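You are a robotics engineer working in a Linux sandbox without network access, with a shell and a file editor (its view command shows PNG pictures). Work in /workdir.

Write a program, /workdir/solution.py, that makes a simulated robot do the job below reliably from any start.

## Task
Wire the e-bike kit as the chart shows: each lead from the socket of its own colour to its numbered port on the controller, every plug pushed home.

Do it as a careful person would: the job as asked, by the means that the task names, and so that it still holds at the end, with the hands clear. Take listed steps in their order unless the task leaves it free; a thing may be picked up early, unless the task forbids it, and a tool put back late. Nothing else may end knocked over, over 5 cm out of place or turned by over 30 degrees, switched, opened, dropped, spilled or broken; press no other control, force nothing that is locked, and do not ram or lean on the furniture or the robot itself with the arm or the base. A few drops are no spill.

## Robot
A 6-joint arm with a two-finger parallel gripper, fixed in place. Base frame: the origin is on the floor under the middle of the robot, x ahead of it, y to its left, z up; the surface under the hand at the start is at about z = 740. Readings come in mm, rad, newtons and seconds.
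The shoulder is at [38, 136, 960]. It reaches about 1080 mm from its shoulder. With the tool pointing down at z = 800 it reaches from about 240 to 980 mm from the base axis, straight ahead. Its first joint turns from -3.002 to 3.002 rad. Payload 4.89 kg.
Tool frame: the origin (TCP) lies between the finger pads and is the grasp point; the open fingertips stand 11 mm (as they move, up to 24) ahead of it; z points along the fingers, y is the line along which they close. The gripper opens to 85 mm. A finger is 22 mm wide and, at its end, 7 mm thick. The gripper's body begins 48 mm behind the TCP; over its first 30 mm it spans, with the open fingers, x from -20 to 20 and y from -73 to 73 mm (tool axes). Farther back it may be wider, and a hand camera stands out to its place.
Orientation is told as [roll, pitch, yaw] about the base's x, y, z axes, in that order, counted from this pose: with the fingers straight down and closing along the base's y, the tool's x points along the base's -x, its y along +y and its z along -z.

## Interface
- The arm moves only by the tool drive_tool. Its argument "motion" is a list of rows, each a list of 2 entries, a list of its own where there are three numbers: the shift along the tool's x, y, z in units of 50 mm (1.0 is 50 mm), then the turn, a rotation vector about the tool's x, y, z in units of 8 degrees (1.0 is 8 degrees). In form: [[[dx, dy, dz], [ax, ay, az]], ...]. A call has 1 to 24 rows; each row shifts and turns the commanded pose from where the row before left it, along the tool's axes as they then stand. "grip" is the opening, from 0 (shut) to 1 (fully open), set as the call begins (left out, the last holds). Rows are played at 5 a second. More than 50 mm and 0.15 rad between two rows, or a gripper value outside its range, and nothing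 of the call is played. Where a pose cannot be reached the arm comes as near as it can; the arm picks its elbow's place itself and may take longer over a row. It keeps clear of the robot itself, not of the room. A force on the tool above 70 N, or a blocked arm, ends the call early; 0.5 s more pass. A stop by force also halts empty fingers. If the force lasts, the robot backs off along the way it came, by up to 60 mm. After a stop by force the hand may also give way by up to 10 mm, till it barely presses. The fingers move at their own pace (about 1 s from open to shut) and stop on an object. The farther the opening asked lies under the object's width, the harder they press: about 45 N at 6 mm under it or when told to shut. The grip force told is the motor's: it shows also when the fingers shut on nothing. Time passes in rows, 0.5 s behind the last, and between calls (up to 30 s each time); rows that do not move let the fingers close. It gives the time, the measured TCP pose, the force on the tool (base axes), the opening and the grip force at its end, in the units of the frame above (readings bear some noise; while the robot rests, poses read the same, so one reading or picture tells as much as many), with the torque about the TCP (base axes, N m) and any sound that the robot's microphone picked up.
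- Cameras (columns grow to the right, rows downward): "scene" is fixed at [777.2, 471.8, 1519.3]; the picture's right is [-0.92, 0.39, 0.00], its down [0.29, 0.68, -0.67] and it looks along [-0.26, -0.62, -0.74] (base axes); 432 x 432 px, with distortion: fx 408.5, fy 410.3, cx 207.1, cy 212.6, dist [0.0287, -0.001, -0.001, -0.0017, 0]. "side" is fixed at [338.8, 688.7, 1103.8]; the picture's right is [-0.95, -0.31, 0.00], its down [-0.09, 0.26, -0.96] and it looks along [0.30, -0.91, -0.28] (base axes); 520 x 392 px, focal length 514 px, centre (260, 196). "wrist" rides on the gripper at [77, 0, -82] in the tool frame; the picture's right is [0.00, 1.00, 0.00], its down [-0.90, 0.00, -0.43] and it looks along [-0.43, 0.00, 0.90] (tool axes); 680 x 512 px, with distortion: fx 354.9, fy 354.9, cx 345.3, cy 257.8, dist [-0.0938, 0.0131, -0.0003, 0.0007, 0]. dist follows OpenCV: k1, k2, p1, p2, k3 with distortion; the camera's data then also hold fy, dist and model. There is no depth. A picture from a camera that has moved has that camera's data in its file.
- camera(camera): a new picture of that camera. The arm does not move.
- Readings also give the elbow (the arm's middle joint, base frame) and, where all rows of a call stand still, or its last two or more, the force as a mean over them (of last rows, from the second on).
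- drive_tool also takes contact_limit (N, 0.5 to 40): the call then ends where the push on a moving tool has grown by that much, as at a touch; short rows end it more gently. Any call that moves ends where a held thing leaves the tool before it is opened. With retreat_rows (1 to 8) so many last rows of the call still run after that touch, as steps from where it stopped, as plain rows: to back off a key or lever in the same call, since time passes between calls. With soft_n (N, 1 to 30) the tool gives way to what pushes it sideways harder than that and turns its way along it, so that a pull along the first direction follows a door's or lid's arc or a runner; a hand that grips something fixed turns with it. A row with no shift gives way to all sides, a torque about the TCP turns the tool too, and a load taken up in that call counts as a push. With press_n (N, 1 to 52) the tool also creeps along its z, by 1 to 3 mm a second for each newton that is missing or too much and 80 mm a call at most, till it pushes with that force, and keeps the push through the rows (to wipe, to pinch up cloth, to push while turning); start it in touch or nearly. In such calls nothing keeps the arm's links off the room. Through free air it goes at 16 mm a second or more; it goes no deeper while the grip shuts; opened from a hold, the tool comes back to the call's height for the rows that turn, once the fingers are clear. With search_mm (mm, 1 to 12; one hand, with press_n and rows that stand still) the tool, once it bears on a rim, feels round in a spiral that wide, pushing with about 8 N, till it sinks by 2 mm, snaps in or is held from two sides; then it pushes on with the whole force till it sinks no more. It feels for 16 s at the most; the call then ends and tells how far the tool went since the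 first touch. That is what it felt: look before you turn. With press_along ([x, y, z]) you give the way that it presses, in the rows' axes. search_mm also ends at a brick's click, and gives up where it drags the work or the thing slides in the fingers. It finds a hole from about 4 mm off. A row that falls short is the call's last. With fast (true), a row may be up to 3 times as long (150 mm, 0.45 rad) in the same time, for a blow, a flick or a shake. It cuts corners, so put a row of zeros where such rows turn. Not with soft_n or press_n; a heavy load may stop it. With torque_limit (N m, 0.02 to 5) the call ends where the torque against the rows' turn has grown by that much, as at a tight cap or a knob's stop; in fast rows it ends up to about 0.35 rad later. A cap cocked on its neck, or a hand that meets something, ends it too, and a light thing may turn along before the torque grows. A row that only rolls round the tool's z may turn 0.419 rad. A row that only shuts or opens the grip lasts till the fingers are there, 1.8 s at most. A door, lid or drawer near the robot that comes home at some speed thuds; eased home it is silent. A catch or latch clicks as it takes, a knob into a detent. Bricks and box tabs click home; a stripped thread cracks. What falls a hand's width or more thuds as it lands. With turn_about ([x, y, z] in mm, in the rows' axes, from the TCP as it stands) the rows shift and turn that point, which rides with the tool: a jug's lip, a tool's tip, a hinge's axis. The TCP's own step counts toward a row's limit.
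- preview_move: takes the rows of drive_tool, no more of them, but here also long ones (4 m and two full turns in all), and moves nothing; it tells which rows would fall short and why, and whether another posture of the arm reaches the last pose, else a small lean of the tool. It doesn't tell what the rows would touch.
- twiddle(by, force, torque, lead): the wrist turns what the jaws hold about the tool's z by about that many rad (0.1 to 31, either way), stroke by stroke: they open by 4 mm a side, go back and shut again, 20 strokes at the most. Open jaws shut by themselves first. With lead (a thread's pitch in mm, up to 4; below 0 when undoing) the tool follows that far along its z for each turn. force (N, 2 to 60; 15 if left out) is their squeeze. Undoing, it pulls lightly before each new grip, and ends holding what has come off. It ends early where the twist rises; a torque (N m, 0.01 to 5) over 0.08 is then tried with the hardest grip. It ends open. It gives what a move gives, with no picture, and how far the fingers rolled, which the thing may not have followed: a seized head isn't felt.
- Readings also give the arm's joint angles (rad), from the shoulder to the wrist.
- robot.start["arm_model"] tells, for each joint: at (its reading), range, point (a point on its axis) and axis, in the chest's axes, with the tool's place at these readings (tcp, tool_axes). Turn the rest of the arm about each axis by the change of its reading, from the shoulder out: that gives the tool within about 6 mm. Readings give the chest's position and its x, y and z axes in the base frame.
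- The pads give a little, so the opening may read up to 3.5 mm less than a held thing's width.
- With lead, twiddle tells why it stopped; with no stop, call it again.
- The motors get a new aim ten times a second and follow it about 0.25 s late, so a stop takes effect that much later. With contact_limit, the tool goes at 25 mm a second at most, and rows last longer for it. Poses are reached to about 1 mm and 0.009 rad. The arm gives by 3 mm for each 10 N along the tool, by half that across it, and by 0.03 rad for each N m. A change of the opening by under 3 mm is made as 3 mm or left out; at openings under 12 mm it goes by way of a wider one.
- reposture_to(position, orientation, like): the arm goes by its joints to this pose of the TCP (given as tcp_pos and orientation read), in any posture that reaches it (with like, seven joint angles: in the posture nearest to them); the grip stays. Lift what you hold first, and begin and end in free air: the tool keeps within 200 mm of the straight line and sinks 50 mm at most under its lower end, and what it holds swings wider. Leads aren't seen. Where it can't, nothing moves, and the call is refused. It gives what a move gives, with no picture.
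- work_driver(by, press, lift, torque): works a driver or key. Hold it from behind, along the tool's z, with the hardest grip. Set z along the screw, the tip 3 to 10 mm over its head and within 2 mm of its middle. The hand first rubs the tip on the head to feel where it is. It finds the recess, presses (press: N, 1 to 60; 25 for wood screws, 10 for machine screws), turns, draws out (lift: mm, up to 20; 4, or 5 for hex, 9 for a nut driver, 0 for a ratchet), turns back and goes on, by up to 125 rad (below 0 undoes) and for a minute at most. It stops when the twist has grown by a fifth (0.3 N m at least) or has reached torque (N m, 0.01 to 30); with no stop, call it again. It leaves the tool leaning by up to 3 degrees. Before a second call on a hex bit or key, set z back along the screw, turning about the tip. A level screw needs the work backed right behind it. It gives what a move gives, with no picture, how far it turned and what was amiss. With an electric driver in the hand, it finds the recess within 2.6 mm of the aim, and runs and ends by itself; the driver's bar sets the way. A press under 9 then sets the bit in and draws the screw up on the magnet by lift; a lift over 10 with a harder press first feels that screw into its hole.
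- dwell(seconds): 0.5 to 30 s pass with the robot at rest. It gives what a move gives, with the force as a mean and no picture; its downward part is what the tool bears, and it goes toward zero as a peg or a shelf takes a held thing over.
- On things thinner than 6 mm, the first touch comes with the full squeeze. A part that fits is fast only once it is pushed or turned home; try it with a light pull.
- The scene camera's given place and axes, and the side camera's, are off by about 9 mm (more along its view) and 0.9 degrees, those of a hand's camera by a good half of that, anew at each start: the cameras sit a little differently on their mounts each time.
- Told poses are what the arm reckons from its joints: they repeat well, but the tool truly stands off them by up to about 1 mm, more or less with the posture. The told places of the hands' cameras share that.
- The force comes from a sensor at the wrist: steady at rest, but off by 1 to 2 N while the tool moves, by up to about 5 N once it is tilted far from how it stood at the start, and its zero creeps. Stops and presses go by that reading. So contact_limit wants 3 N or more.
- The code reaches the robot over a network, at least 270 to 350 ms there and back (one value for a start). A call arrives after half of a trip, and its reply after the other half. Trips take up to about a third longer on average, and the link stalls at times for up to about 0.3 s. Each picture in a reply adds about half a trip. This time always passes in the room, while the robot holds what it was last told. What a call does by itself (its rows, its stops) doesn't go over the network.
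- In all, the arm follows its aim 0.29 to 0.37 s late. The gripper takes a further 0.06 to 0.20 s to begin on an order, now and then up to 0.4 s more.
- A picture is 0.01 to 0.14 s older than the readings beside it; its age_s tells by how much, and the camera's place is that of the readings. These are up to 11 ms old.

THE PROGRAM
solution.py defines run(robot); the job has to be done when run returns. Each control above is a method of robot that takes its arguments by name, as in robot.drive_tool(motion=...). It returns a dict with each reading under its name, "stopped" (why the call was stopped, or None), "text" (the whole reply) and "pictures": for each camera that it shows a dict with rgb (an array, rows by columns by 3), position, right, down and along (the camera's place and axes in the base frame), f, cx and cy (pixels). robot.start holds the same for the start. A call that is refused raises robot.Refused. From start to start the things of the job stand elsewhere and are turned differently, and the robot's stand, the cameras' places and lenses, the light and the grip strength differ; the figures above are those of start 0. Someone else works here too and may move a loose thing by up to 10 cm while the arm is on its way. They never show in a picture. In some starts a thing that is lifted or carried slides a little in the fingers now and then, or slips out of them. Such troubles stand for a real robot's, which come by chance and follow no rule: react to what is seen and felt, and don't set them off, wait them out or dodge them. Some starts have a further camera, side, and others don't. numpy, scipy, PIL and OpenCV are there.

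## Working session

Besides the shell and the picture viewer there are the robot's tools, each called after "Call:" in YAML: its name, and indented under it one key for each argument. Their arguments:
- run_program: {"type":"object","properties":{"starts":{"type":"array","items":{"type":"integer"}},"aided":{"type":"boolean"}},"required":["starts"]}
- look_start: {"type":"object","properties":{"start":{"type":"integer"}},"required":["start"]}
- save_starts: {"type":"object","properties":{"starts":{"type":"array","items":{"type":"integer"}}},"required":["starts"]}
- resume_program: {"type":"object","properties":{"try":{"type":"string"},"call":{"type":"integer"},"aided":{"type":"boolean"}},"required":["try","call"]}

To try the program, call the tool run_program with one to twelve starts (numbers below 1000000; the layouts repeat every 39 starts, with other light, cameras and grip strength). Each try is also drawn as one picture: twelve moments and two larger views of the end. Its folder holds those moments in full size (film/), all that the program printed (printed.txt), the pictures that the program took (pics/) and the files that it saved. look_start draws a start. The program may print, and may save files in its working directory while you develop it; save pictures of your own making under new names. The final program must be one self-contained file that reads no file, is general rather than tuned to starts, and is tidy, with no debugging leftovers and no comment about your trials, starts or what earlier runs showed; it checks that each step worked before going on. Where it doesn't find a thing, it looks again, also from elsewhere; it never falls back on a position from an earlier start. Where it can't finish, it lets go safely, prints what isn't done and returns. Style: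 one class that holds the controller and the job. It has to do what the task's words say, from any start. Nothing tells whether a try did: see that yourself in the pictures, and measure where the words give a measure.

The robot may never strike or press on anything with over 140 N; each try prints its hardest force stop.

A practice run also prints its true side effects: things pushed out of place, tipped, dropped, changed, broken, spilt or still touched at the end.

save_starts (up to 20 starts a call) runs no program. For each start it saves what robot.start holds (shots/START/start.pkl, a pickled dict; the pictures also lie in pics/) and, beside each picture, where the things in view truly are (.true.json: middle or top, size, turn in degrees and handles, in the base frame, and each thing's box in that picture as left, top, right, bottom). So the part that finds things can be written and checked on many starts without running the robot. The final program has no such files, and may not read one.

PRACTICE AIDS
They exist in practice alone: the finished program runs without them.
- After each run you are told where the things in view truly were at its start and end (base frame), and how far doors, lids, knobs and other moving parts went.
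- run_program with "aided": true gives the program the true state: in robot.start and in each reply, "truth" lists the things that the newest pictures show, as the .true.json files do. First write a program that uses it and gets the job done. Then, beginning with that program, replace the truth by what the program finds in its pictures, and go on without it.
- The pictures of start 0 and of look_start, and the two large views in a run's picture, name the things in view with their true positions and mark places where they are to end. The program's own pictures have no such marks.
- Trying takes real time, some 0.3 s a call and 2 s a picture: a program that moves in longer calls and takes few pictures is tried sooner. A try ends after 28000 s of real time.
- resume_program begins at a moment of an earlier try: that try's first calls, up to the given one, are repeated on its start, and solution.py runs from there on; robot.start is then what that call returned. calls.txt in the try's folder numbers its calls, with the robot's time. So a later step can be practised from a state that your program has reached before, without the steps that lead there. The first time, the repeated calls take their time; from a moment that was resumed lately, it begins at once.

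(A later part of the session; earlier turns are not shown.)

```bash
cd /workdir && cat src/d_job.py
```

```text
class Setback(Exception):
    """A step did not work out; the job goes on from a fresh look."""


class Wiring:
    """Drives the robot through the job. All poses and points are in the kit's frame once that is found."""

    def __init__(self, robot):
        self.robot = robot
        self.arm = arm_build(robot.start)
        self.frame, self.mount = np.zeros(4), np.zeros(6)
        self.obstacles = np.array([box((-2e3, 2e3), (-2e3, 2e3), (0, TABLE))])
        self.reading = robot.start
        self.aim = self.pose()
        self.palette = None
        self.chart = None       # for each lead, counted like the sockets, its port
        self.seen = {}          # for each lead, its loose plugs as they were last seen
        self.missed = [0] * 7   # for each lead, how often a close look showed no plug; the next is from another side
        self.curl = [1] * 7     # for each lead, 1 if it bends to the left of the plug taken first, else -1
        self.parked = set()     # the leads that were put aside because they lay on another
        self.spoilt = []        # the poses of the grasps that failed since the last good one
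        self.relaid = [0] * 7   # for each lead, how often it was laid down to be taken afresh
        self.filled = {}        # for each hole with a plug pushed home, the hand's pose and hold as it let go
        self.held = None        # what the fingers hold, and how
        self.snapped = False    # whether the plug in hand was heard to snap in

    # ------------------------------------------------------------ moving

    def pose(self):
        """The measured pose."""
        back = turn("z", -self.frame[3])
        return self.unwound(np.r_[back @ (self.reading["tcp_pos"] - self.frame[:3]), hand_angles(back @ self.told_axes())])

    def told_axes(self):
        return Rotation.from_euler("xyz", self.reading["orientation"]).as_matrix() @ HAND_DOWN

    def posture(self, pose):
        return arm_posture(self.arm, placed(self.frame, pose[:3]), hand_axes(pose[3] + self.frame[3], *pose[4:]))

    def unwound(self, pose):
        """The pose with its heading counted the way that the last joint turns to it."""
        posture = self.posture(pose)
        near = 180 + posture.swing - posture.roll - self.frame[3]
        return np.r_[pose[:3], near + wrap(pose[3] - near), pose[4:]]

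    def gap(self, pose, opening=None):
        """How far the hand and wrist keep from all that is fixed.

        With an opening the fingertips count as well; wide open, they also shun the wired leads, which they could hook.
        """
        joints = (self.posture(pose).joints - self.frame[:3]) @ turn("z", self.frame[3])
        tips = [] if opening is None else [(0, share * (opening + 7), 10, 14) for share in np.linspace(-0.5, 0.5, 5)]
        hand = np.array([*HAND_BALLS, *tips])
        balls = np.vstack([np.c_[pose[:3] + hand[:, :3] @ hand_axes(*pose[3:]).T, hand[:, 3]], np.c_[joints, np.full(3, 66)]])
        plugs = [[HOLES[hole] - [5, 5, 0], HOLES[hole] + [5, 5, 40]] for hole in self.filled]
        loops = [WIRED_SPACE] if opening == 85 and len(self.filled) > 1 else []
        return clearance(balls, np.array([*self.obstacles, *plugs, *loops]))

    def feasible(self, pose, margin=4.0):
        posture = self.posture(pose)
        return (posture.spare > 6 and posture.out > 150 and abs(posture.roll) < self.arm.roll - 5
                and self.gap(pose) > margin)

    def drawn_in(self, pose):
        """The pose, moved level towards the arm's root as far as its reach needs."""
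        for _ in range(40):
            posture = self.posture(pose)
            if posture.spare > 12:
                break
            pose = shifted(pose, -8 * direction(posture.swing - self.frame[3]))
        return pose

    def path(self, poses, step=45.0, turn_step=7.5):
        path = [self.aim]
        for pose in poses:
            path += poses_between(path[-1], self.unwound(pose), step, turn_step)
        return path

    def playable(self, poses):
        rows = motion_rows(self.path(poses, 200, 40))
        return not self.robot.preview_move(motion=rows[:24]).get("would fall short")

    def move(self, *poses, step=45.0, still=0, **options):
        """Goes through the poses. Returns whether a touch, if one is asked for, ended the move."""
        path = self.path(poses, step)
        path += path[-1:] * still
        for first in range(0, len(path) - 1, 24):
            part = path[first:first + 25]
            self.reading = self.robot.drive_tool(motion=motion_rows(part), **options)
            self.snapped |= "snap" in self.reading["text"]
            off = self.pose() - part[-1]
            if self.reading["stopped"] or np.linalg.norm(off[:3]) > 20 or np.linalg.norm(off[3:]) > 5:
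                self.aim = self.pose()
                if self.reading["stopped"] and options.keys() & {"contact_limit", "search_mm"}:
                    return True
                raise Setback(self.reading["stopped"] or "the arm fell short of its aim")
            self.aim = part[-1]
        return False

    def route(self, goal, lowest, opening):
        """Poses that lead to the goal clear of everything, crossing at `lowest` or higher; None without any."""
        margin = min(2, self.gap(self.aim, opening) - 1)
        for height in (lowest, lowest + 70, lowest + 140):
            ends = [shifted(pose, max(height - pose[2], 0) * UP) for pose in (self.aim, self.unwound(goal))]
            poses = [self.drawn_in(pose) for pose in [ends[0]] + poses_between(*ends, 150, 30)] + [goal]
            clear = all(self.gap(pose, opening) > margin and self.posture(pose).spare > 4 for pose in self.path(poses, 25)[3:])
            if clear and self.playable(poses):
                return poses
        return None

    def travel(self, goals, lowest, opening, **options):
        """Goes to the first of the goals that can be reached, and returns it; None if there is none."""
        for goal in itertools.islice((goal for goal in goals if self.feasible(goal) and self.gap(goal, opening) > 4), 12):
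            poses = self.route(goal, lowest, opening)
            if poses:
                self.move(*poses, **options)
                return goal
        return None

    # ------------------------------------------------------------ looking

    def picture(self):
        """A picture of the hand camera, with the camera's place reckoned from the tool's."""
        position = self.reading["tcp_pos"] + self.told_axes() @ EYE
        return dict(self.robot.camera(camera="wrist")["pictures"]["wrist"], position=position)

    def view(self):
        view = make_view(self.picture(), self.mount, self.frame)
        view.pose = self.pose()
        return view

    @staticmethod
    def look_poses(target, distance, heading, tilt):
        """Poses that show the target a little above the picture's middle, the nearest to the wish first."""
        changes = itertools.product(range(-180, 180, 20), range(-40, 31, 10), (0, 45, 90))
        for swing, lean, farther in sorted(changes, key=lambda c: np.abs([*c, wrap(2 * c[0])]) @ [0.3, 3, 2, 0.35]):
            yield pose_with(EYE + (distance + farther) * turn("y", -17.5) @ UP, target, heading + swing, tilt + lean)

    def looks(self, wishes, lowest=CRUISE):
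        """A view for each (target, distance, heading, tilt) that the arm can get to."""
        for wish in wishes:
            if self.travel(self.look_poses(*wish), lowest, 85, grip=1, still=2) is not None:
                yield self.view()

    def find_kit(self):
        """Finds the board, and from its holes the error in the hand camera's mounting. Returns the views of it."""
        spots = [(680, -140), (680, 200), (600, -400), (450, 0), (850, 0)]
        for view in self.looks(([*spot, TABLE + 20], 480, 180, 10) for spot in spots):
            frame = find_board(view, view.eye[:2] - [270, 460], view.eye[:2] + [390, 460], TABLE, np.arange(-40, 41))
            if frame is not None:
                break
        else:
            raise Setback("the board is not in sight")
        self.adopt(np.r_[frame[:2], TABLE, frame[3]])
        sightings = []
        angles = [(0, 300, 180, 20), (-150, 260, 180, 15), (150, 260, 180, 15), (0, 190, 180, 0), (0, 260, 90, 20),
                  (0, 230, 40, 10), (0, 260, 270, 20), (100, 230, 230, 5), (-100, 230, 230, 5), (0, 250, 140, 25)]
        for view in self.looks((([45, y, 40], *angle) for y, *angle in angles), lowest=0):
            sighting = sight_holes(make_view(view.picture, self.mount), frame)
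            if sighting:
                mount, fitted, miss = calibrate([*sightings, sighting], frame)
                if miss < 1:
                    self.mount, frame, sightings = mount, fitted, [*sightings, sighting]
            if len(sightings) == 7:
                break
        if len(sightings) < 4:
            raise Setback("the board's holes cannot be measured")
        self.adopt(frame)
        views = [make_view(picture, self.mount, frame) for picture, _, _ in sightings]
        self.palette = read_palette(views)
        return views

    def adopt(self, frame):
        self.frame = frame
        self.aim = self.pose()
        self.obstacles = np.array([*FITTINGS, box((-2e3, 2e3), (-2e3, 2e3), (-50, 0)),
                                   box((-2e3, 2e3), (-2e3, -535), (0, 2e3)), box((470, 2e3), (-2e3, 2e3), (0, 2e3))])

    def lead_map(self, view, lead):
        """The lead's colour map without the open fingers and the fixed things of that colour."""
        likeness = colour_map(view, self.palette, lead)
        socket = np.array([SOCKETS[lead] - [15, 15, 23], SOCKETS[lead] + [15, 15, 1]])
        for bounds in FITTINGS if lead == self.palette.pale else [socket, FITTINGS[3], *FITTINGS[-6:]]:
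            blank_out(view, likeness, corners(bounds))
        for bounds in OPEN_GRIPPER:
            blank_out(view, likeness, view.pose[:3] + corners(bounds) @ hand_axes(*view.pose[3:]).T)
        return likeness

    def learn_chart(self, views):
        labels = port_labels(views)
        if labels is None:
            raise Setback("the ports' numbers cannot be read")
        angles = [(-90, 300, -25), (-150, 260, -15), (-30, 350, -20)]
        for view in self.looks(([360, y, 170], distance, 180, tilt) for y, distance, tilt in angles):
            self.chart = read_chart(view, labels, self.palette)
            if self.chart is not None:
                return
        raise Setback("the chart cannot be read")

    def holes(self, lead):
        return [self.chart[lead], 7 + lead]

    def anchor(self, lead):
        """The hole that already holds one end of the lead, or None."""
        return next((hole for hole in self.holes(lead) if hole in self.filled), None)

    def flaw(self, lead, plug):
        """How often it is worth laying the lead down anew rather than putting this plug in next.

        A first plug should lie flat and let the other end fall in front of the controller; a second must be off the board.
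        """
        if self.anchor(lead) is None:
            return (not plug.flat) + 3 * (abs(PORTS[self.chart[lead], 1] - FALL * plug.curl) > 115)
        return 0 if plug.centre[0] < -60 or abs(plug.centre[1]) > 200 else np.inf

    def inspect(self, lead, near, heading, lowest):
        """What two pictures, taken side by side across `heading`, show of the lead; None if no loose plug of it."""
        def aside(pose, by):
            return shifted(pose, by * direction(pose[3] + 90))

        firsts = (aside(pose, 65) for pose in self.look_poses(near, 215, heading, 15)
                  if all(self.feasible(aside(pose, by)) and self.gap(aside(pose, by), 85) > 8 for by in (0, -65)))
        first = self.travel(firsts, lowest, 85, grip=1, still=2)
        if first is None:
            return None
        views = [self.view()]
        self.move(aside(first, -130), still=2)
        views.append(self.view())
        maps = np.array([[self.lead_map(view, any_lead) for any_lead in range(7)] for view in views])
        whole = self.anchor(lead) is None
        seated = [SimpleNamespace(centre=HOLES[hole] + (PLUG_HALF - SEAT) * UP, axis=-UP) for hole in self.filled]
        plugs = loose_plugs(views, maps[:, lead], near, 1 + whole, seated)
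        if not plugs:
            return None
        clutter = maps.max(axis=1)
        for plug in plugs:
            plug.lanes = {back: finger_lanes(plug, views, clutter * (whole or plug.flat), back) for back in (3, -9, 12)}
            plug.curl = curl_side(plug, [other for other in plugs if other is not plug], views, maps[:, lead])
        grid = level_grid(plugs[0].centre - 190, plugs[0].centre + 190, CABLE_RADIUS)
        plans = np.max([[sample(view, image, grid) for image in images] for view, images in zip(views, maps)], axis=0)
        pins = [rod(plug.centre + (PLUG_HALF + 3) * plug.axis, plug.heading, PIN_RADIUS) for plug in plugs]
        thin = pins + cable_stretches(plans[lead], grid)
        for part in thin:
            part.lanes = {0: finger_lanes(part, views, clutter, 0)}
        covers = [other for other, area in enumerate(crossings(plans, lead))
                  if area > 20 and whole and self.anchor(other) is None]
        return SimpleNamespace(plugs=plugs, thin=thin, covers=covers, heading=first[3])

    def guesses(self, lead):
        """Places and headings at which to inspect for the lead: the last known first, then from looking around."""
        if self.anchor(lead) is not None:
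            yield from ((self.landing(lead) + [0, aside * self.curl[lead], 0], 180) for aside in (0, 130, -110))
            return
        if lead in self.seen:
            yield self.seen.pop(lead)
        spots = [(60, 320), (60, -340), (-160, 0), (-130, -340), (200, -340), (80, 0), (230, 330), (-130, 330)]
        for view in self.looks(([*spot, 0], 430, 180, 10) for spot in spots):
            for other in range(7):
                if other == lead or self.anchor(other) is None:
                    plugs = find_plugs([view], [self.lead_map(view, other)], (-330, -600), (450, 650), True, 0.58)
                    if plugs:
                        self.seen[other] = (plugs[0].centre, plugs[0].heading)
            if lead in self.seen:
                place, heading = self.seen.pop(lead)
                yield place, heading + 110 * self.missed[lead]
                self.missed[lead] += 1

    def locate(self, lead):
        """The lead's loose plugs, the one to take first in front, its thin parts and the leads that lie on it; or None."""
        for near, heading in self.guesses(lead):
            sight = self.inspect(lead, near, heading, CRUISE)
            if sight:
                best = sight.plugs[0]
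                sideways = abs(wrap(2 * (best.heading - sight.heading))) > 60
                if np.linalg.norm(best.centre - near) > 70 or (sideways and not best.flat):
                    sight = self.inspect(lead, best.centre, best.heading, 200) or sight
                self.seen[lead] = (np.mean([plug.centre for plug in sight.plugs], axis=0), sight.plugs[0].heading)
< truncated lines 280-342 >
...t - ends) @ hand_axes(heading, tilt, roll)[2]).max())
            cost += flip / 90 + abs(skew) / 2 + abs(tilt) / 8 + abs(roll) + 15 * np.sqrt(part.lanes[back].sum())
            grasps.append((cost, plug, pose_with(point, spot, heading, tilt, roll), left + right))
        return [grasp[1:] for grasp in sorted(grasps, key=lambda grasp: grasp[0])]

    def approach(self, pose, opening):
        """The poses that lead down to a grasp, or None."""
        above = self.drawn_in(shifted(pose, 50 * UP))
        poses = self.route(above, 0, opening) if self.feasible(above) else None
        return poses + [shifted(pose, 16 * UP)] if poses and self.playable(poses + [pose]) else None

    def untried(self, pose):
        """Whether a grasp is worth trying: it has not just failed, nor have two others with the fingertips there."""
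        tips = [grasp[:3] + FINGER_END * hand_axes(*grasp[3:])[:, 2] for grasp in (*self.spoilt, pose)]
        near = [grasp for grasp, tip in zip(self.spoilt, tips) if np.linalg.norm(tip - tips[-1]) < 11]
        return len(near) < 2 and not any(np.abs(wrap(pose - grasp)).max() < 4 for grasp in near)

    def take(self, lead, grasps, firmly):
        """Lifts the lead by the first of the grasps that the hand can get to. Returns whether there was one."""
        fresh = (grasp for grasp in grasps if self.untried(grasp[1]) and self.feasible(grasp[1]))
        for plug, grasp, opening in itertools.islice(fresh, 12):
            approach = self.approach(grasp, opening)
            if approach:
                break
        else:
            return False
        self.spoilt.append(grasp)
        self.move(self.aim, grip=opening / 85)
        self.move(*approach, step=35, still=2)
        self.aim = self.pose()
        touched = self.move(shifted(grasp, -3 * UP * plug.flat), step=1.5, contact_limit=3.5)
        high = self.pose()[2] - grasp[2]
        if touched and high > (2 if firmly and plug.flat else 5.5):
            raise Setback("the fingers met something beside the plug")
        self.move(self.aim, grip=0, still=2)
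        if self.reading["opening"] < (9 if firmly else 1):
            raise Setback("the fingers missed the plug")
        self.held = self.hold_of(plug.centre + (plug.flat and high < 1.5) * high * UP, plug.axis, self.pose())
        vars(self.held).update(lead=lead, plug=plug, grasp=self.pose(), width=self.reading["opening"])
        if self.anchor(lead) is None:
            self.curl[lead] = plug.curl
        self.move(self.drawn_in(shifted(self.aim, 50 * UP)), step=15)
        self.spoilt.clear()
        return True

    def holding(self):
        return self.held is not None and self.reading["opening"] > 0.6 * self.held.width

    def holding_pose(self, tip, heading, pitch):
        """The pose that brings the held plug's tip to a place, with the plug at that heading and pitch."""
        side = np.sign(self.held.angle)
        return pose_with(self.held.tip, tip, heading + 90 - 90 * side, side * (90 - pitch) - self.held.angle)

    def hoist(self, x, y, heading):
        """Lifts the whole lead off the table and carries it round the board to a place in front of it."""
        ends = [self.drawn_in(self.unwound(np.r_[spot, HANG, way, 10, 0])) for spot, way in ((self.aim[:2], self.aim[3]), ((x, y), heading))]
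        around = [np.r_[-130, np.sign(end[1]) * max(abs(end[1]), 270), np.mean(ends, axis=0)[2:]] for end in ends
                  if end[0] > -100 and abs(end[1]) > 170 and abs(ends[0][1] - ends[1][1]) > 150]
        poses = [ends[0], *around, ends[1]]
        if not self.playable(poses):
            raise Setback("no way leads round the board")
        self.move(*poses, step=30, still=3)

    def landing(self, lead):
        """Where the loose plug of a lead with one end plugged in comes to rest."""
        x, y, _ = HOLES[self.anchor(lead)]
        return np.array([x / 4 - 135, y - FALL * self.curl[lead], 12])

    def spread_out(self, spots):
        """Lowers the held lead onto the freest of the spots. Returns the plug's place and heading, and the pose for it."""
        lead, plug, grasp = self.held.lead, self.held.plug, self.held.grasp
        others = [(place - 70 * direction(heading))[:2] for other, (place, heading) in self.seen.items()
                  if other != lead and self.anchor(other) is None]
        spot = max(spots, key=lambda spot: min([170] + [np.linalg.norm(place - spot) for place in others]))
        for swing, lean in itertools.product((120, 105, 90, 60), (1, 0.5, 0)):
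            heading = 180 - swing * plug.curl
            centre = np.r_[spot, PLUG_RADIUS] + 65 * direction(heading)
            pose = np.r_[placed(np.r_[centre, heading - plug.heading], grasp[:3] - plug.centre),
                         grasp[3] + heading - plug.heading, lean * grasp[4:]]
            pose[2] = max(pose[2], FINGER_END)
            if self.feasible(pose) and self.feasible(np.r_[pose[:2], 150, pose[3], 10, 0]):
                break
        # The other plug touches down to one side and is left there, so that the two come to lie apart.
        x, y, _ = centre - 16 * direction(heading) + (30 + 2 * plug.lanes[3].max()) * direction(heading + 90 * plug.curl)
        self.hoist(x, y, pose[3])
        self.move(shifted(self.aim, -(50 + np.linalg.norm((pose[:3] - centre)[:2])) * UP), shifted(pose, 25 * UP), step=25)
        return centre, heading, pose

    def lay_down(self, spots):
        """Puts what the hand holds on the table, where it can be taken afresh."""
        lead = self.held.lead
        if self.anchor(lead) is None:
            centre, heading, pose = self.spread_out(spots)
        else:
            centre, heading = self.landing(lead), 180
            pose = self.holding_pose(centre + PLUG_HALF * direction(heading, 23), heading, 23)
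            if self.travel([shifted(pose, 25 * UP)], 240 if self.aim[0] > -60 else 0, 12, step=25) is None:
                raise Setback("no way leads back to the table")
        self.move(pose, step=3, contact_limit=4)
        self.seen[lead] = (centre, heading)
        self.let_go()

    def let_go(self):
        """Opens the fingers a little, draws them back and lifts them upright, so that any loop slides off their tips."""
        self.held = None
        opening = min(self.reading["opening"] + 9, 85)
        self.move(self.aim, grip=opening / 85, still=1)
        self.move(self.drawn_in(shifted(self.aim, -60 * hand_axes(*self.aim[3:])[:, 2])), step=5, contact_limit=5)
        for _ in range(4):
            self.travel([self.drawn_in(np.r_[self.aim[:2], CRUISE, self.aim[3], 0, 0])], 0, opening, step=7, contact_limit=5)
            if not self.reading["stopped"]:
                break
            pull = unit(self.reading["wrist_force"] @ turn("z", self.frame[3]))
            self.move(shifted(self.aim, 20 * pull), step=5, contact_limit=5)

    # ------------------------------------------------------------ plugging in

    def carry(self, lead, hole):
        """Brings the held plug to just above the hole, with the hand leaning to where there is room."""
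        curl, anchor = self.curl[lead], self.anchor(lead)
        if anchor is None:
            # Set upright at this heading, the plug makes its lead fall away from the board.
            x, y, across = -160, HOLES[hole, 1] - 10 * curl, 180 - 90 * curl
            self.hoist(x, y, across)
        for heading in itertools.islice(self.push_headings(hole, self.held, self.liked_heading(hole, curl)), 12):
            goal = self.holding_pose(HOLES[hole] + 8 * UP, heading, 90)
            if anchor is None:
                upright = self.holding_pose(HOLES[hole] + [-85, 0, 30], across, 90)
                poses = [np.r_[x, y, 275, across, 20, 0], np.r_[(upright[:2] + [x, y]) / 2, 175, across, 5, 0],
                         upright, shifted(goal, [-45, 0, 8])]
            else:
                # Coming down on the port's side of the socket, the hand keeps the lead's slack behind the fingers.
                low = shifted(goal, [0, -np.clip(HOLES[hole, 1] - HOLES[anchor, 1] + 25, 0, 60), 35])
                poses = [np.r_[(self.aim[0] + HOLES[anchor, 0]) / 2, HOLES[anchor, 1], 240, self.aim[3], 40, 0],
                         np.r_[40, (HOLES[anchor, 1] + low[1]) / 2, 260, heading, 25, 0],
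                         shifted(low, 75 * UP + 30 * direction(heading)), low]
            poses = [self.drawn_in(pose) for pose in poses] + [shifted(goal, 8 * UP), goal]
            if self.playable(poses):
                self.move(*poses, step=20, still=2)
                return heading
        raise Setback("no way leads to the hole")

    def press(self, rim, force):
        """Sinks the held plug under its pose on the hole's rim till it bears that force; returns how deep it got."""
        self.move(shifted(rim, -30 * UP), step=1.6, contact_limit=force)
        return rim[2] - self.pose()[2]

    def feel(self, rim):
        """Lets the plug that stands on the rim feel round for the hole. Returns its pose on the rim above that."""
        for width in (2.5, 7):
            touch = self.aim[2]
            self.move(self.aim, still=4, press_n=9, search_mm=width, press_along=(-UP @ hand_axes(*rim[3:])).tolist())
            self.aim = self.pose()
            if touch - self.aim[2] > 3.2 or "sank" in self.reading["text"] or self.snapped:
                break
        else:
            raise Setback("the plug did not find the hole")
        along = direction(rim[3])
        off = (self.aim - rim)[:3] @ along
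        if abs(off) > 2.5 and not self.snapped:
            # A plug that is off this way has mostly swung between the pads; with its tip in the hole, this rights it.
            self.move(shifted(self.aim, 1.5 * UP), shifted(self.aim, 1.5 * UP - 0.6 * off * along), step=1)
        return np.r_[self.aim[:2], rim[2:]]

    def plug_in(self, hole, heading):
        """Sets the held plug into the hole, pushes till it is heard to snap in, and once more to bottom it."""
        if not self.holding():
            raise Setback("the plug left the fingers")
        rim = self.holding_pose(HOLES[hole], heading, 90)
        self.aim = self.pose()
        self.move(shifted(rim, 4 * UP), step=5, still=2)
        self.aim, self.snapped = self.pose(), False
        if self.press(rim, 16) < 2.8 and not self.snapped:
            rim = self.feel(rim)
        for force in (21, 26, 30):
            if not self.snapped:
                self.press(rim, force)
        if not self.snapped:
            raise Setback("the plug did not go home")
        self.press(rim, 21)
        self.filled[hole] = (self.pose(), self.held)

    def unplug(self, hole):
        """Draws a plug out again and lifts its whole lead out from among the others."""
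        grasp, held = self.filled[hole]
        if self.travel([shifted(grasp, 45 * direction(grasp[3], -30))], CRUISE, 20, grip=20 / 85, still=2) is None:
            raise Setback("the plugged end is out of reach")
        self.aim = self.pose()
        self.move(shifted(grasp, UP), step=4, contact_limit=5)
        self.move(self.aim, grip=0, still=2)
        if self.reading["opening"] < 9:
            self.let_go()
            self.check()
            raise Setback("the fingers missed the plugged end")
        self.held = held
        del self.filled[hole]
        self.move(shifted(self.aim, 30 * UP), step=3)
        self.move(*(np.r_[x, grasp[1], HANG + 110, grasp[3], 10, 0] for x in (grasp[0], -150)), step=25)

    def check(self):
        """Looks the board over, and strikes off the holes that show empty in most views."""
        views = list(self.looks((([50, y, 40], 330, 180, 10) for y in (-90, 0, 90)), lowest=260))
        for hole in list(self.filled):
            if sum(shows_empty(view, HOLES[hole]) for view in views) > 1:
                del self.filled[hole]

    # ------------------------------------------------------------ the job

    def move_lead(self, lead, sight, spots):
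        if sight is None:
            raise Setback("the lead is not in sight")
        if not self.take(lead, self.upright_grasps(sight), firmly=False):
            raise Setback("the lead is out of reach")
        self.lay_down(spots)

    def advance(self, lead):
        """Plugs in one end of the lead, or makes it ready for that: uncovers it, or lays it where it can be taken."""
        hole = next(hole for hole in self.holes(lead) if hole not in self.filled)
        sight = self.locate(lead)
        covers = [other for other in sight.covers if other not in self.parked] if sight else []
        suitable = [plug for plug in sight.plugs if self.flaw(lead, plug) <= self.relaid[lead]] if sight else []
        if covers:
            self.parked.add(covers[0])
            self.seen.setdefault(covers[0], self.seen[lead])
            self.move_lead(covers[0], self.locate(covers[0]), PARK_SPOTS)
        elif self.take(lead, self.slanted_grasps(suitable, hole), firmly=True):
            self.plug_in(hole, self.carry(lead, hole))
            self.let_go()
        elif self.anchor(lead) is None:
            self.move_lead(lead, sight, WORK_SPOTS)
            self.relaid[lead] += 1
        else:
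            self.unplug(self.anchor(lead))
            self.lay_down(WORK_SPOTS)

    def recover(self):
        """Frees the hand after a setback."""
        if self.holding():
            self.attempt(self.move, self.drawn_in(shifted(self.aim, 40 * UP)), step=10)
            if self.attempt(self.lay_down, WORK_SPOTS):
                return
        if self.held:
            self.seen.pop(self.held.lead, None)
        self.attempt(self.let_go)

    def attempt(self, action, *arguments, **options):
        """Whether the action went through."""
        try:
            action(*arguments, **options)
        except (Setback, self.robot.Refused) as setback:
            print(f"Setback: {setback}.")
            return False
        return True

    def unfinished(self):
        return [lead for lead in range(7) if any(hole not in self.filled for hole in self.holes(lead))]

    def wire(self, lead):
        for _ in range(12):
            if lead in self.unfinished() and not self.attempt(self.advance, lead):
                self.recover()

    def work(self):
        """Wires the leads in the order of their sockets, so that the hand can always lean over empty ones."""
        if not self.attempt(lambda: self.learn_chart(self.find_kit())):
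            print("Not done: no lead is wired.")
            return
        for _ in range(3):
            for lead in self.unfinished():
                self.wire(lead)
            if self.attempt(self.check) and not self.unfinished():
                print("All seven leads are wired.")
                return
        for lead in self.unfinished():
            print(f"Not done: the lead to port {self.chart[lead] + 1}.")


def run(robot):
    Wiring(robot).work()
```

```bash
cd /workdir && cat src/b_see.py && sed -n 278,345p src/d_job.py
```

```text
# ---------------------------------------------------------------- colours

def ramp(values, low, high):
    return np.clip((values - low) / (high - low), 0, 1)


def hue_and_saturation(rgb):
    rgb = np.asarray(rgb, np.float32)
    return cv2.cvtColor(rgb, cv2.COLOR_RGB2HSV)[..., 0], np.ptp(rgb, axis=-1) / (rgb.max(axis=-1) + 6)


def greenness(rgb):
    return np.log(rgb + 12) @ [-0.5, 1, -0.5]


def typical_colour(views, points):
    """The median colour of the points in all views, leaving out overexposed ones where that is possible."""
    colours = np.concatenate([sample(view, view.rgb, points).reshape(-1, 3) for view in views])
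    colours = colours[colours.max(axis=1) > 40]
    sound = colours[colours.max(axis=1) < 248]
    return np.median(200 * unit(sound if len(sound) > 5 else colours), axis=0)


def read_palette(views):
    """The colours of the sockets and the table, from views in the kit's frame. The palest socket serves as white."""
    ring = np.array([[9 * direction(heading) for heading in range(0, 360, 30)]])
    tints = np.array([typical_colour(views, socket + ring) for socket in SOCKETS])
    pale = int(np.argmin(np.ptp(tints, axis=1)))
    white = tints[pale] / tints[pale].max()
    hue, saturation = hue_and_saturation(tints[None] / white)
    table = greenness(typical_colour(views, level_grid((-200, -110), (-70, 110), 0, 5)) / white)
    return SimpleNamespace(pale=pale, white=white, tints=unit(tints), hue=hue[0], saturation=saturation[0], table=table)


def disc(size):
    return cv2.getStructuringElement(cv2.MORPH_ELLIPSE, (size, size))


def colour_map(view, palette, lead):
    """For each pixel, from 0 to 1, how much it looks like the lead of that socket's colour."""
    rgb = cv2.GaussianBlur((view.rgb / palette.white).astype(np.float32), (0, 0), 0.6)
    hue, saturation = hue_and_saturation(np.minimum(rgb, 255))
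    if lead == palette.pale:
        relief = cv2.morphologyEx(np.log(rgb[..., 2] + 12), cv2.MORPH_TOPHAT, disc(55))
        colourless = ramp(greenness(rgb) / palette.table, 0.7, 0.4) * ramp(saturation, 0.4, 0.3)
        likeness = colourless * (0.5 + 0.5 * ramp(relief, 0.15, 0.45))
    else:
        rivals = np.r_[wrap(np.delete(palette.hue, [lead, palette.pale]) - palette.hue[lead]), -60, 60]
        off = wrap(hue - palette.hue[lead])
        nearest = (off > rivals[rivals < 0].max() / 2) & (off < rivals[rivals > 0].min() / 2)
        # Glare washes a colour out, and leaves a stripe without any along a lead's top.
        glare = ramp(rgb.max(axis=2), 215, 250)
        full = palette.saturation[lead] - glare * max(palette.saturation[lead] - 0.42, 0)
        likeness = nearest * ramp(saturation / full, 0.45, 0.72)
        likeness = np.maximum(likeness, glare * cv2.morphologyEx(likeness, cv2.MORPH_CLOSE, disc(15)))
    return cv2.GaussianBlur(likeness.astype(np.float32), (0, 0), 0.7)


# ---------------------------------------------------------------- plugs

# Half of a plug's outline, from its middle: along (towards the pin), across, whether on the front face, weight.
OUTLINE = np.array([(u, 5.75, 0, 1.0) for u in np.linspace(-10.5, 13.0, 7)]
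                   + [(-16, 4.2, 0, 1.3), (-19, 3.7, 0, 1.3), (-22, 3.3, 0, 1.3), (-26.5, 2.1, 0, 1.3)]
                   + [(15.3, t, 1, 2.0) for t in (1.5, 3.0, 3.8)])
OUTLINE = np.vstack([OUTLINE, OUTLINE * [1, -1, 1, 1]])


def outline_values(view, likeness, centres, axes, offsets):
    """The colour map along the outlines of plugs, `offsets` mm outside of them: (plugs, offsets, outline)."""
    along, across, front, _ = OUTLINE.T
    ray = unit(centres - view.eye)
    side = unit(np.cross(axes, ray))
    offsets = np.array(offsets)[:, None]
    bulge = np.abs((axes * ray).sum(axis=1))[:, None, None] * np.sqrt(np.maximum(25 - across ** 2, 0))
    points = (centres[:, None, None] + along[:, None] * axes[:, None, None]
              + (across + (1 - front) * np.sign(across) * offsets)[..., None] * side[:, None, None]
              + (front * (bulge + offsets))[..., None] * np.cross(ray, side)[:, None, None])
    return ndimage.map_coordinates(likeness, np.moveaxis(project(view, points)[..., ::-1], -1, 0), order=1)


def outline_scores(views, maps, centres, axes, slack=0.0):
    """How well plugs fit each view, up to 1: (plugs, views). From farther off their edges may be more blurred."""
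    margin = slack + np.interp(views[0].eye[2], (230, 400), (1.8, 3.0))
    values = np.stack([outline_values(v, m, centres, axes, [-margin, margin]) for v, m in zip(views, maps)], axis=1)
    return np.average(values[:, :, 0] - values[:, :, 1], axis=-1, weights=OUTLINE[:, 3])


def fit_plug(views, maps, centre, axis, flat):
    """The plug near a guess whose outline fits best. A `flat` one keeps its height and stays level."""
    offsets = np.array([-1.4, -0.7, 0.0, 0.7, 1.4])
    wanted = np.array([1.0, 0.85, 0.5, 0.15, 0.0])[:, None]
    side = unit(np.cross(axis + [1e-6, 0, 0], UP))
    moves = np.array([[1, 0, 0, 0, 0, 0], [0, 1, 0, 0, 0, 0], [0, 0, 0, *side / 15],
                      [0, 0, 1, 0, 0, 0], [0, 0, 0, *np.cross(side, axis) / 15]])[:3 if flat else 5]

    def pose(x):
        change = x @ moves
        return (centre + change[:3])[None], unit(axis + change[3:])[None]

    def misses(x):
        return np.concatenate([(outline_values(v, m, *pose(x), offsets) - wanted).ravel() for v, m in zip(views, maps)]
                              + [0.02 * x])

    def slopes(x):
        return np.array([(misses(x + step) - misses(x - step)) / 0.5 for step in 0.25 * np.eye(len(x))]).T

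    centres, axes = pose(least_squares(misses, np.zeros(len(moves)), slopes, loss="soft_l1", f_scale=0.4,
                                       max_nfev=25, xtol=1e-3).x)
    x, y, z = axes[0]
    return SimpleNamespace(centre=centres[0], axis=axes[0], flat=flat, radius=PLUG_RADIUS,
                           heading=np.degrees(np.arctan2(y, x)), pitch=-np.degrees(np.arcsin(z)),
                           score=outline_scores(views, maps, centres, axes).mean())


def find_plugs(views, maps, low, high, flat, least=0.67):
    """Plugs within a box that show in all views, the clearest first. Unless `flat` on the table, they need two views."""
    heights = [PLUG_RADIUS] if flat else np.arange(max(low[2], PLUG_RADIUS), high[2], 2.5)
    cells = np.concatenate([level_grid(low, high, z, 2.5).reshape(-1, 3) for z in heights])
    for view, likeness in zip(views, maps):
        solid = cv2.morphologyEx((likeness > 0.4).astype(np.uint8), cv2.MORPH_CLOSE, np.ones((3, 3), np.uint8))
        depth = ndimage.map_coordinates(cv2.distanceTransform(solid, cv2.DIST_L2, 5), project(view, cells).T[::-1], order=1)
        cells = cells[depth * ((cells - view.eye) @ view.axes[:, 2]) / view.focal[0] > 3.8]
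    ways = np.array([direction(heading, pitch) for pitch in ([0] if flat else range(-40, 81, 20))
                     for heading in np.linspace(0, 360, int(30 * np.cos(np.radians(pitch))), endpoint=False)])
    cells = cells[::len(cells) * len(ways) // 60000 + 1]
    scores = np.array([outline_scores(views, maps, cells, np.tile(way, (len(cells), 1)), 0.4).mean(axis=1) for way in ways])
    plugs = []
    for _ in range(6):
        if scores.max(initial=0) < 0.4:
            break
        way, cell = np.unravel_index(scores.argmax(), scores.shape)
        plugs.append(fit_plug(views, maps, cells[cell], ways[way], flat))
        scores[np.outer(ways @ ways[way] > 0, np.linalg.norm(cells - cells[cell], axis=1) < 10)] = 0
    return sorted((plug for plug in plugs if plug.score > least), key=lambda plug: -plug.score)


def loose_plugs(views, maps, near, count, seated):
    """Up to `count` distinct plugs round a place, other than the seated ones. With two, flat ones are the likelier."""
    def merit(plug):
        nearly_flat = abs(plug.pitch) < 15 and plug.centre[2] < 2 * PLUG_RADIUS
        return plug.score - (count > 1 and not plug.flat) * (0.12 if nearly_flat else 0.04)

    found = [plug for flat in (True, False) for plug in find_plugs(views, maps, near - 140, near + [140, 140, 100], flat)]
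    plugs = []
    for plug in sorted(found, key=merit, reverse=True):
        if not (any(overlap(view, plug, better) for better in plugs for view in views)
                or any(all(overlap(view, plug, other) for view in views) for other in seated)):
            plugs.append(plug)
    return plugs[:count]


def overlap(view, plug, other):
    """Whether two plugs would cover each other in the view."""
    apart = view.eye + unit(plug.centre - view.eye) * np.linalg.norm(other.centre - view.eye) - other.centre
    return abs(apart @ unit(np.cross(other.axis, other.centre - view.eye))) < 8 and np.linalg.norm(apart) < 26


def finger_lanes(part, views, clutter, back):
    """How far out of its way a finger has to go, left and right of a plug or cable, `back` mm behind its middle."""
    along, out = np.arange(-FINGER_HALF - 1, FINGER_HALF + 2) - back, part.radius + np.arange(2.5, 32)
    left = direction(part.heading + 90)
    lanes = []
    for side in (left, -left):
        points = (part.centre + along[:, None] * part.axis + out[:, None, None] * side) * [1, 1, 0] + 3 * UP
        taken = np.min([sample(view, image, points) for view, image in zip(views, clutter)], axis=0)
        blocked = np.convolve((taken > 0.55).sum(axis=1), np.ones(10), "valid") > 3
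        lanes.append(np.argmin(np.r_[blocked, False]))
    return np.array(lanes)


def curl_side(plug, partners, views, maps):
    """1 if the rest of the lead lies to the plug's left, else -1."""
    if partners:
        return 1 if (partners[0].centre - plug.centre) @ direction(plug.heading + 90) > 0 else -1
    grid = level_grid((-150, -110), (30, 110), 3 - plug.centre[2])
    points = placed(np.r_[plug.centre, plug.heading], grid)
    cover = np.max([sample(view, image, points) for view, image in zip(views, maps)], axis=0)
    return 1 if (cover * grid[..., 1]).sum() > 0 else -1


def solid_parts(plan, least):
    """Where a colour map on a 1 mm grid shows pieces as thick as a cable and of at least that area."""
    pieces = ndimage.label(ndimage.grey_opening(plan, (3, 3)) > 0.55)[0]
    return (pieces > 0) & (np.bincount(pieces.ravel())[pieces] > least)


def crossings(plans, lead):
    """For each lead, over how many square mm it hides the given one. `plans` are their colour maps on a 1 mm grid."""
    solid, gaps = np.array([solid_parts(plan, 120) for plan in plans]), np.zeros(plans.shape[1:], bool)
    for reach, heading in itertools.product((5, 8, 12), range(0, 180, 12)):
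        step = np.round(reach * direction(heading)[:2]).astype(int)
        gaps |= np.roll(solid[lead], step, (0, 1)) & np.roll(solid[lead], -step, (0, 1))
    return (solid & gaps & (plans[lead] < 0.3)).sum(axis=(1, 2))


def rod(centre, heading, radius):
    return SimpleNamespace(centre=centre, heading=heading, axis=direction(heading), radius=radius)


def cable_stretches(plan, grid):
    """Some places and headings along a cable, from its colour map on a 1 mm grid."""
    xx, xy, yy = (ndimage.gaussian_filter(plan, 2.5, order=order) for order in ((2, 0), (1, 1), (0, 2)))
    ridge = np.hypot(xx - yy, 2 * xy) * solid_parts(plan, 200)
    stretches = []
    for cell in map(tuple, peaks(ridge, 0.055, 1)):
        if all(np.linalg.norm(grid[cell] - other.centre) > 12 for other in stretches):
            stretches.append(rod(grid[cell], np.degrees(np.arctan2(2 * xy[cell], xx[cell] - yy[cell])) / 2, CABLE_RADIUS))
    return stretches


def blank_out(view, image, shape):
    """Clears the image where the convex hull of the points shows."""
    points = np.linspace(shape[:, None], shape[None], 9).reshape(-1, 3)
    points = points[unit(points - view.eye) @ view.axes[:, 2] > 0.45]
    if len(points):
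        cv2.fillConvexPoly(image, cv2.convexHull(project(view, points).round().astype(np.int32)), 0)
                    sight = self.inspect(lead, best.centre, best.heading, 200) or sight
                self.seen[lead] = (np.mean([plug.centre for plug in sight.plugs], axis=0), sight.plugs[0].heading)
                sight.plugs.sort(key=lambda plug: (self.flaw(lead, plug), -plug.curl))
                return sight
        return None

    # ------------------------------------------------------------ taking and laying down

    def push_headings(self, hole, held, liked):
        """The headings at which the hand has room to push a plug so held into the hole, the best first."""
        for margin, heading in itertools.product((6, 2), sorted(range(0, 360, 5), key=lambda h: abs(h - liked))):
            if self.feasible(pose_with(held.tip, HOLES[hole] - SEAT * UP, heading, -held.angle), margin):
                yield heading

    def liked_heading(self, hole, curl):
        """At a port the hand leans over the table; at a socket over the empty ones, and away from the lead's port."""
        if hole < 7:
            return 180 - 10 * curl
        return 280 if HOLES[hole, 1] > PORTS[self.chart[hole - 7], 1] + 20 else 260

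    @staticmethod
    def hold_of(centre, axis, pose):
        """A plug's tip, and its axis's angle from z towards x, in the frame of a tool that closes on it at this pose."""
        axes = hand_axes(*pose[3:]) * [1, 0, 1]
        axis = unit(axis @ axes)
        return SimpleNamespace(tip=(centre - pose[:3]) @ axes + PLUG_HALF * axis, angle=np.degrees(np.arctan2(axis[0], axis[2])))

    def slanted_grasps(self, plugs, hole):
        """Poses and openings that take one of the plugs from behind, so that the hand can push it into the hole."""
        choices = itertools.product((35, 43, 50), (0, -12, 12, -24, 24), (0, -25, 25, -50, 50, -90, 90), range(len(plugs)))
        for slant, skew, spin, rank in sorted(choices, key=lambda choice: np.abs(choice) @ [1, 0.9, 0.6, 12]):
            plug = plugs[rank]
            if plug.lanes[3].max() > 1 or abs(spin) > 1.3 * max(plug.pitch, 0):
                continue
            swing = Rotation.from_rotvec(spin * plug.axis, degrees=True).as_matrix()
            up = swing @ direction(plug.heading, plug.pitch - 90)
            spot = plug.centre - 3 * plug.axis
            depth = min(9.0, spot[2] / max(up[2], 0.1))
            angles = hand_angles(swing @ hand_axes(plug.heading + skew, 90 - slant - plug.pitch))
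            pose = pose_with([-FINGER_HALF, 0, FINGER_END], spot - depth * up, *angles)
            liked = self.liked_heading(hole, plug.curl)
            if self.feasible(pose):
                heading = next(self.push_headings(hole, self.hold_of(plug.centre, plug.axis, pose), liked), np.inf)
                if abs(heading - liked) < (360 if slant == 35 else 25):
                    yield plug, pose, 19 + abs(skew) / 3

    @staticmethod
    def upright_grasps(sight):
        """Poses and openings that take a plug or else a thin part from above, just to move the lead, the surest first."""
        parts = [(rank, plug, plug) for rank, plug in enumerate(sight.plugs)]
        for part in sight.thin:
            plug = min(sight.plugs, key=lambda plug: np.linalg.norm(np.cross(part.centre - plug.centre, plug.axis)))
            parts.append((6 + np.linalg.norm(part.centre - plug.centre) / 8, plug, part))
        grasps = []
        for (cost, plug, part), flip, skew, tilt, roll in itertools.product(
                parts, (0, 180), (0, -15, 15, -30, 30), (0, -14, 14, -28, 28, -42, 42), (0, -8, 8)):
            if roll and part is not plug:
                continue
            back = min(part.lanes, key=lambda key: part.lanes[key].sum())
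            left, right = part.radius + 4 + part.lanes[back] + abs(skew) / 4
            heading = part.heading + flip + skew
            point = np.array([-FINGER_HALF * tilt / 42, 0, FINGER_END])
            ends = corners(box((-FINGER_HALF, FINGER_HALF), np.array([-1, 1]) * (left + right + 14) / 2, [FINGER_END] * 2))
            spot = part.centre - back * part.axis + (left - right) / 2 * direction(part.heading + 90)
            spot[2] = max(spot[2] - 7, ((point - ends) @ hand_axes(heading, tilt, roll)[2]).max())
            cost += flip / 90 + abs(skew) / 2 + abs(tilt) / 8 + abs(roll) + 15 * np.sqrt(part.lanes[back].sum())
            grasps.append((cost, plug, pose_with(point, spot, heading, tilt, roll), left + right))
        return [grasp[1:] for grasp in sorted(grasps, key=lambda grasp: grasp[0])]
```

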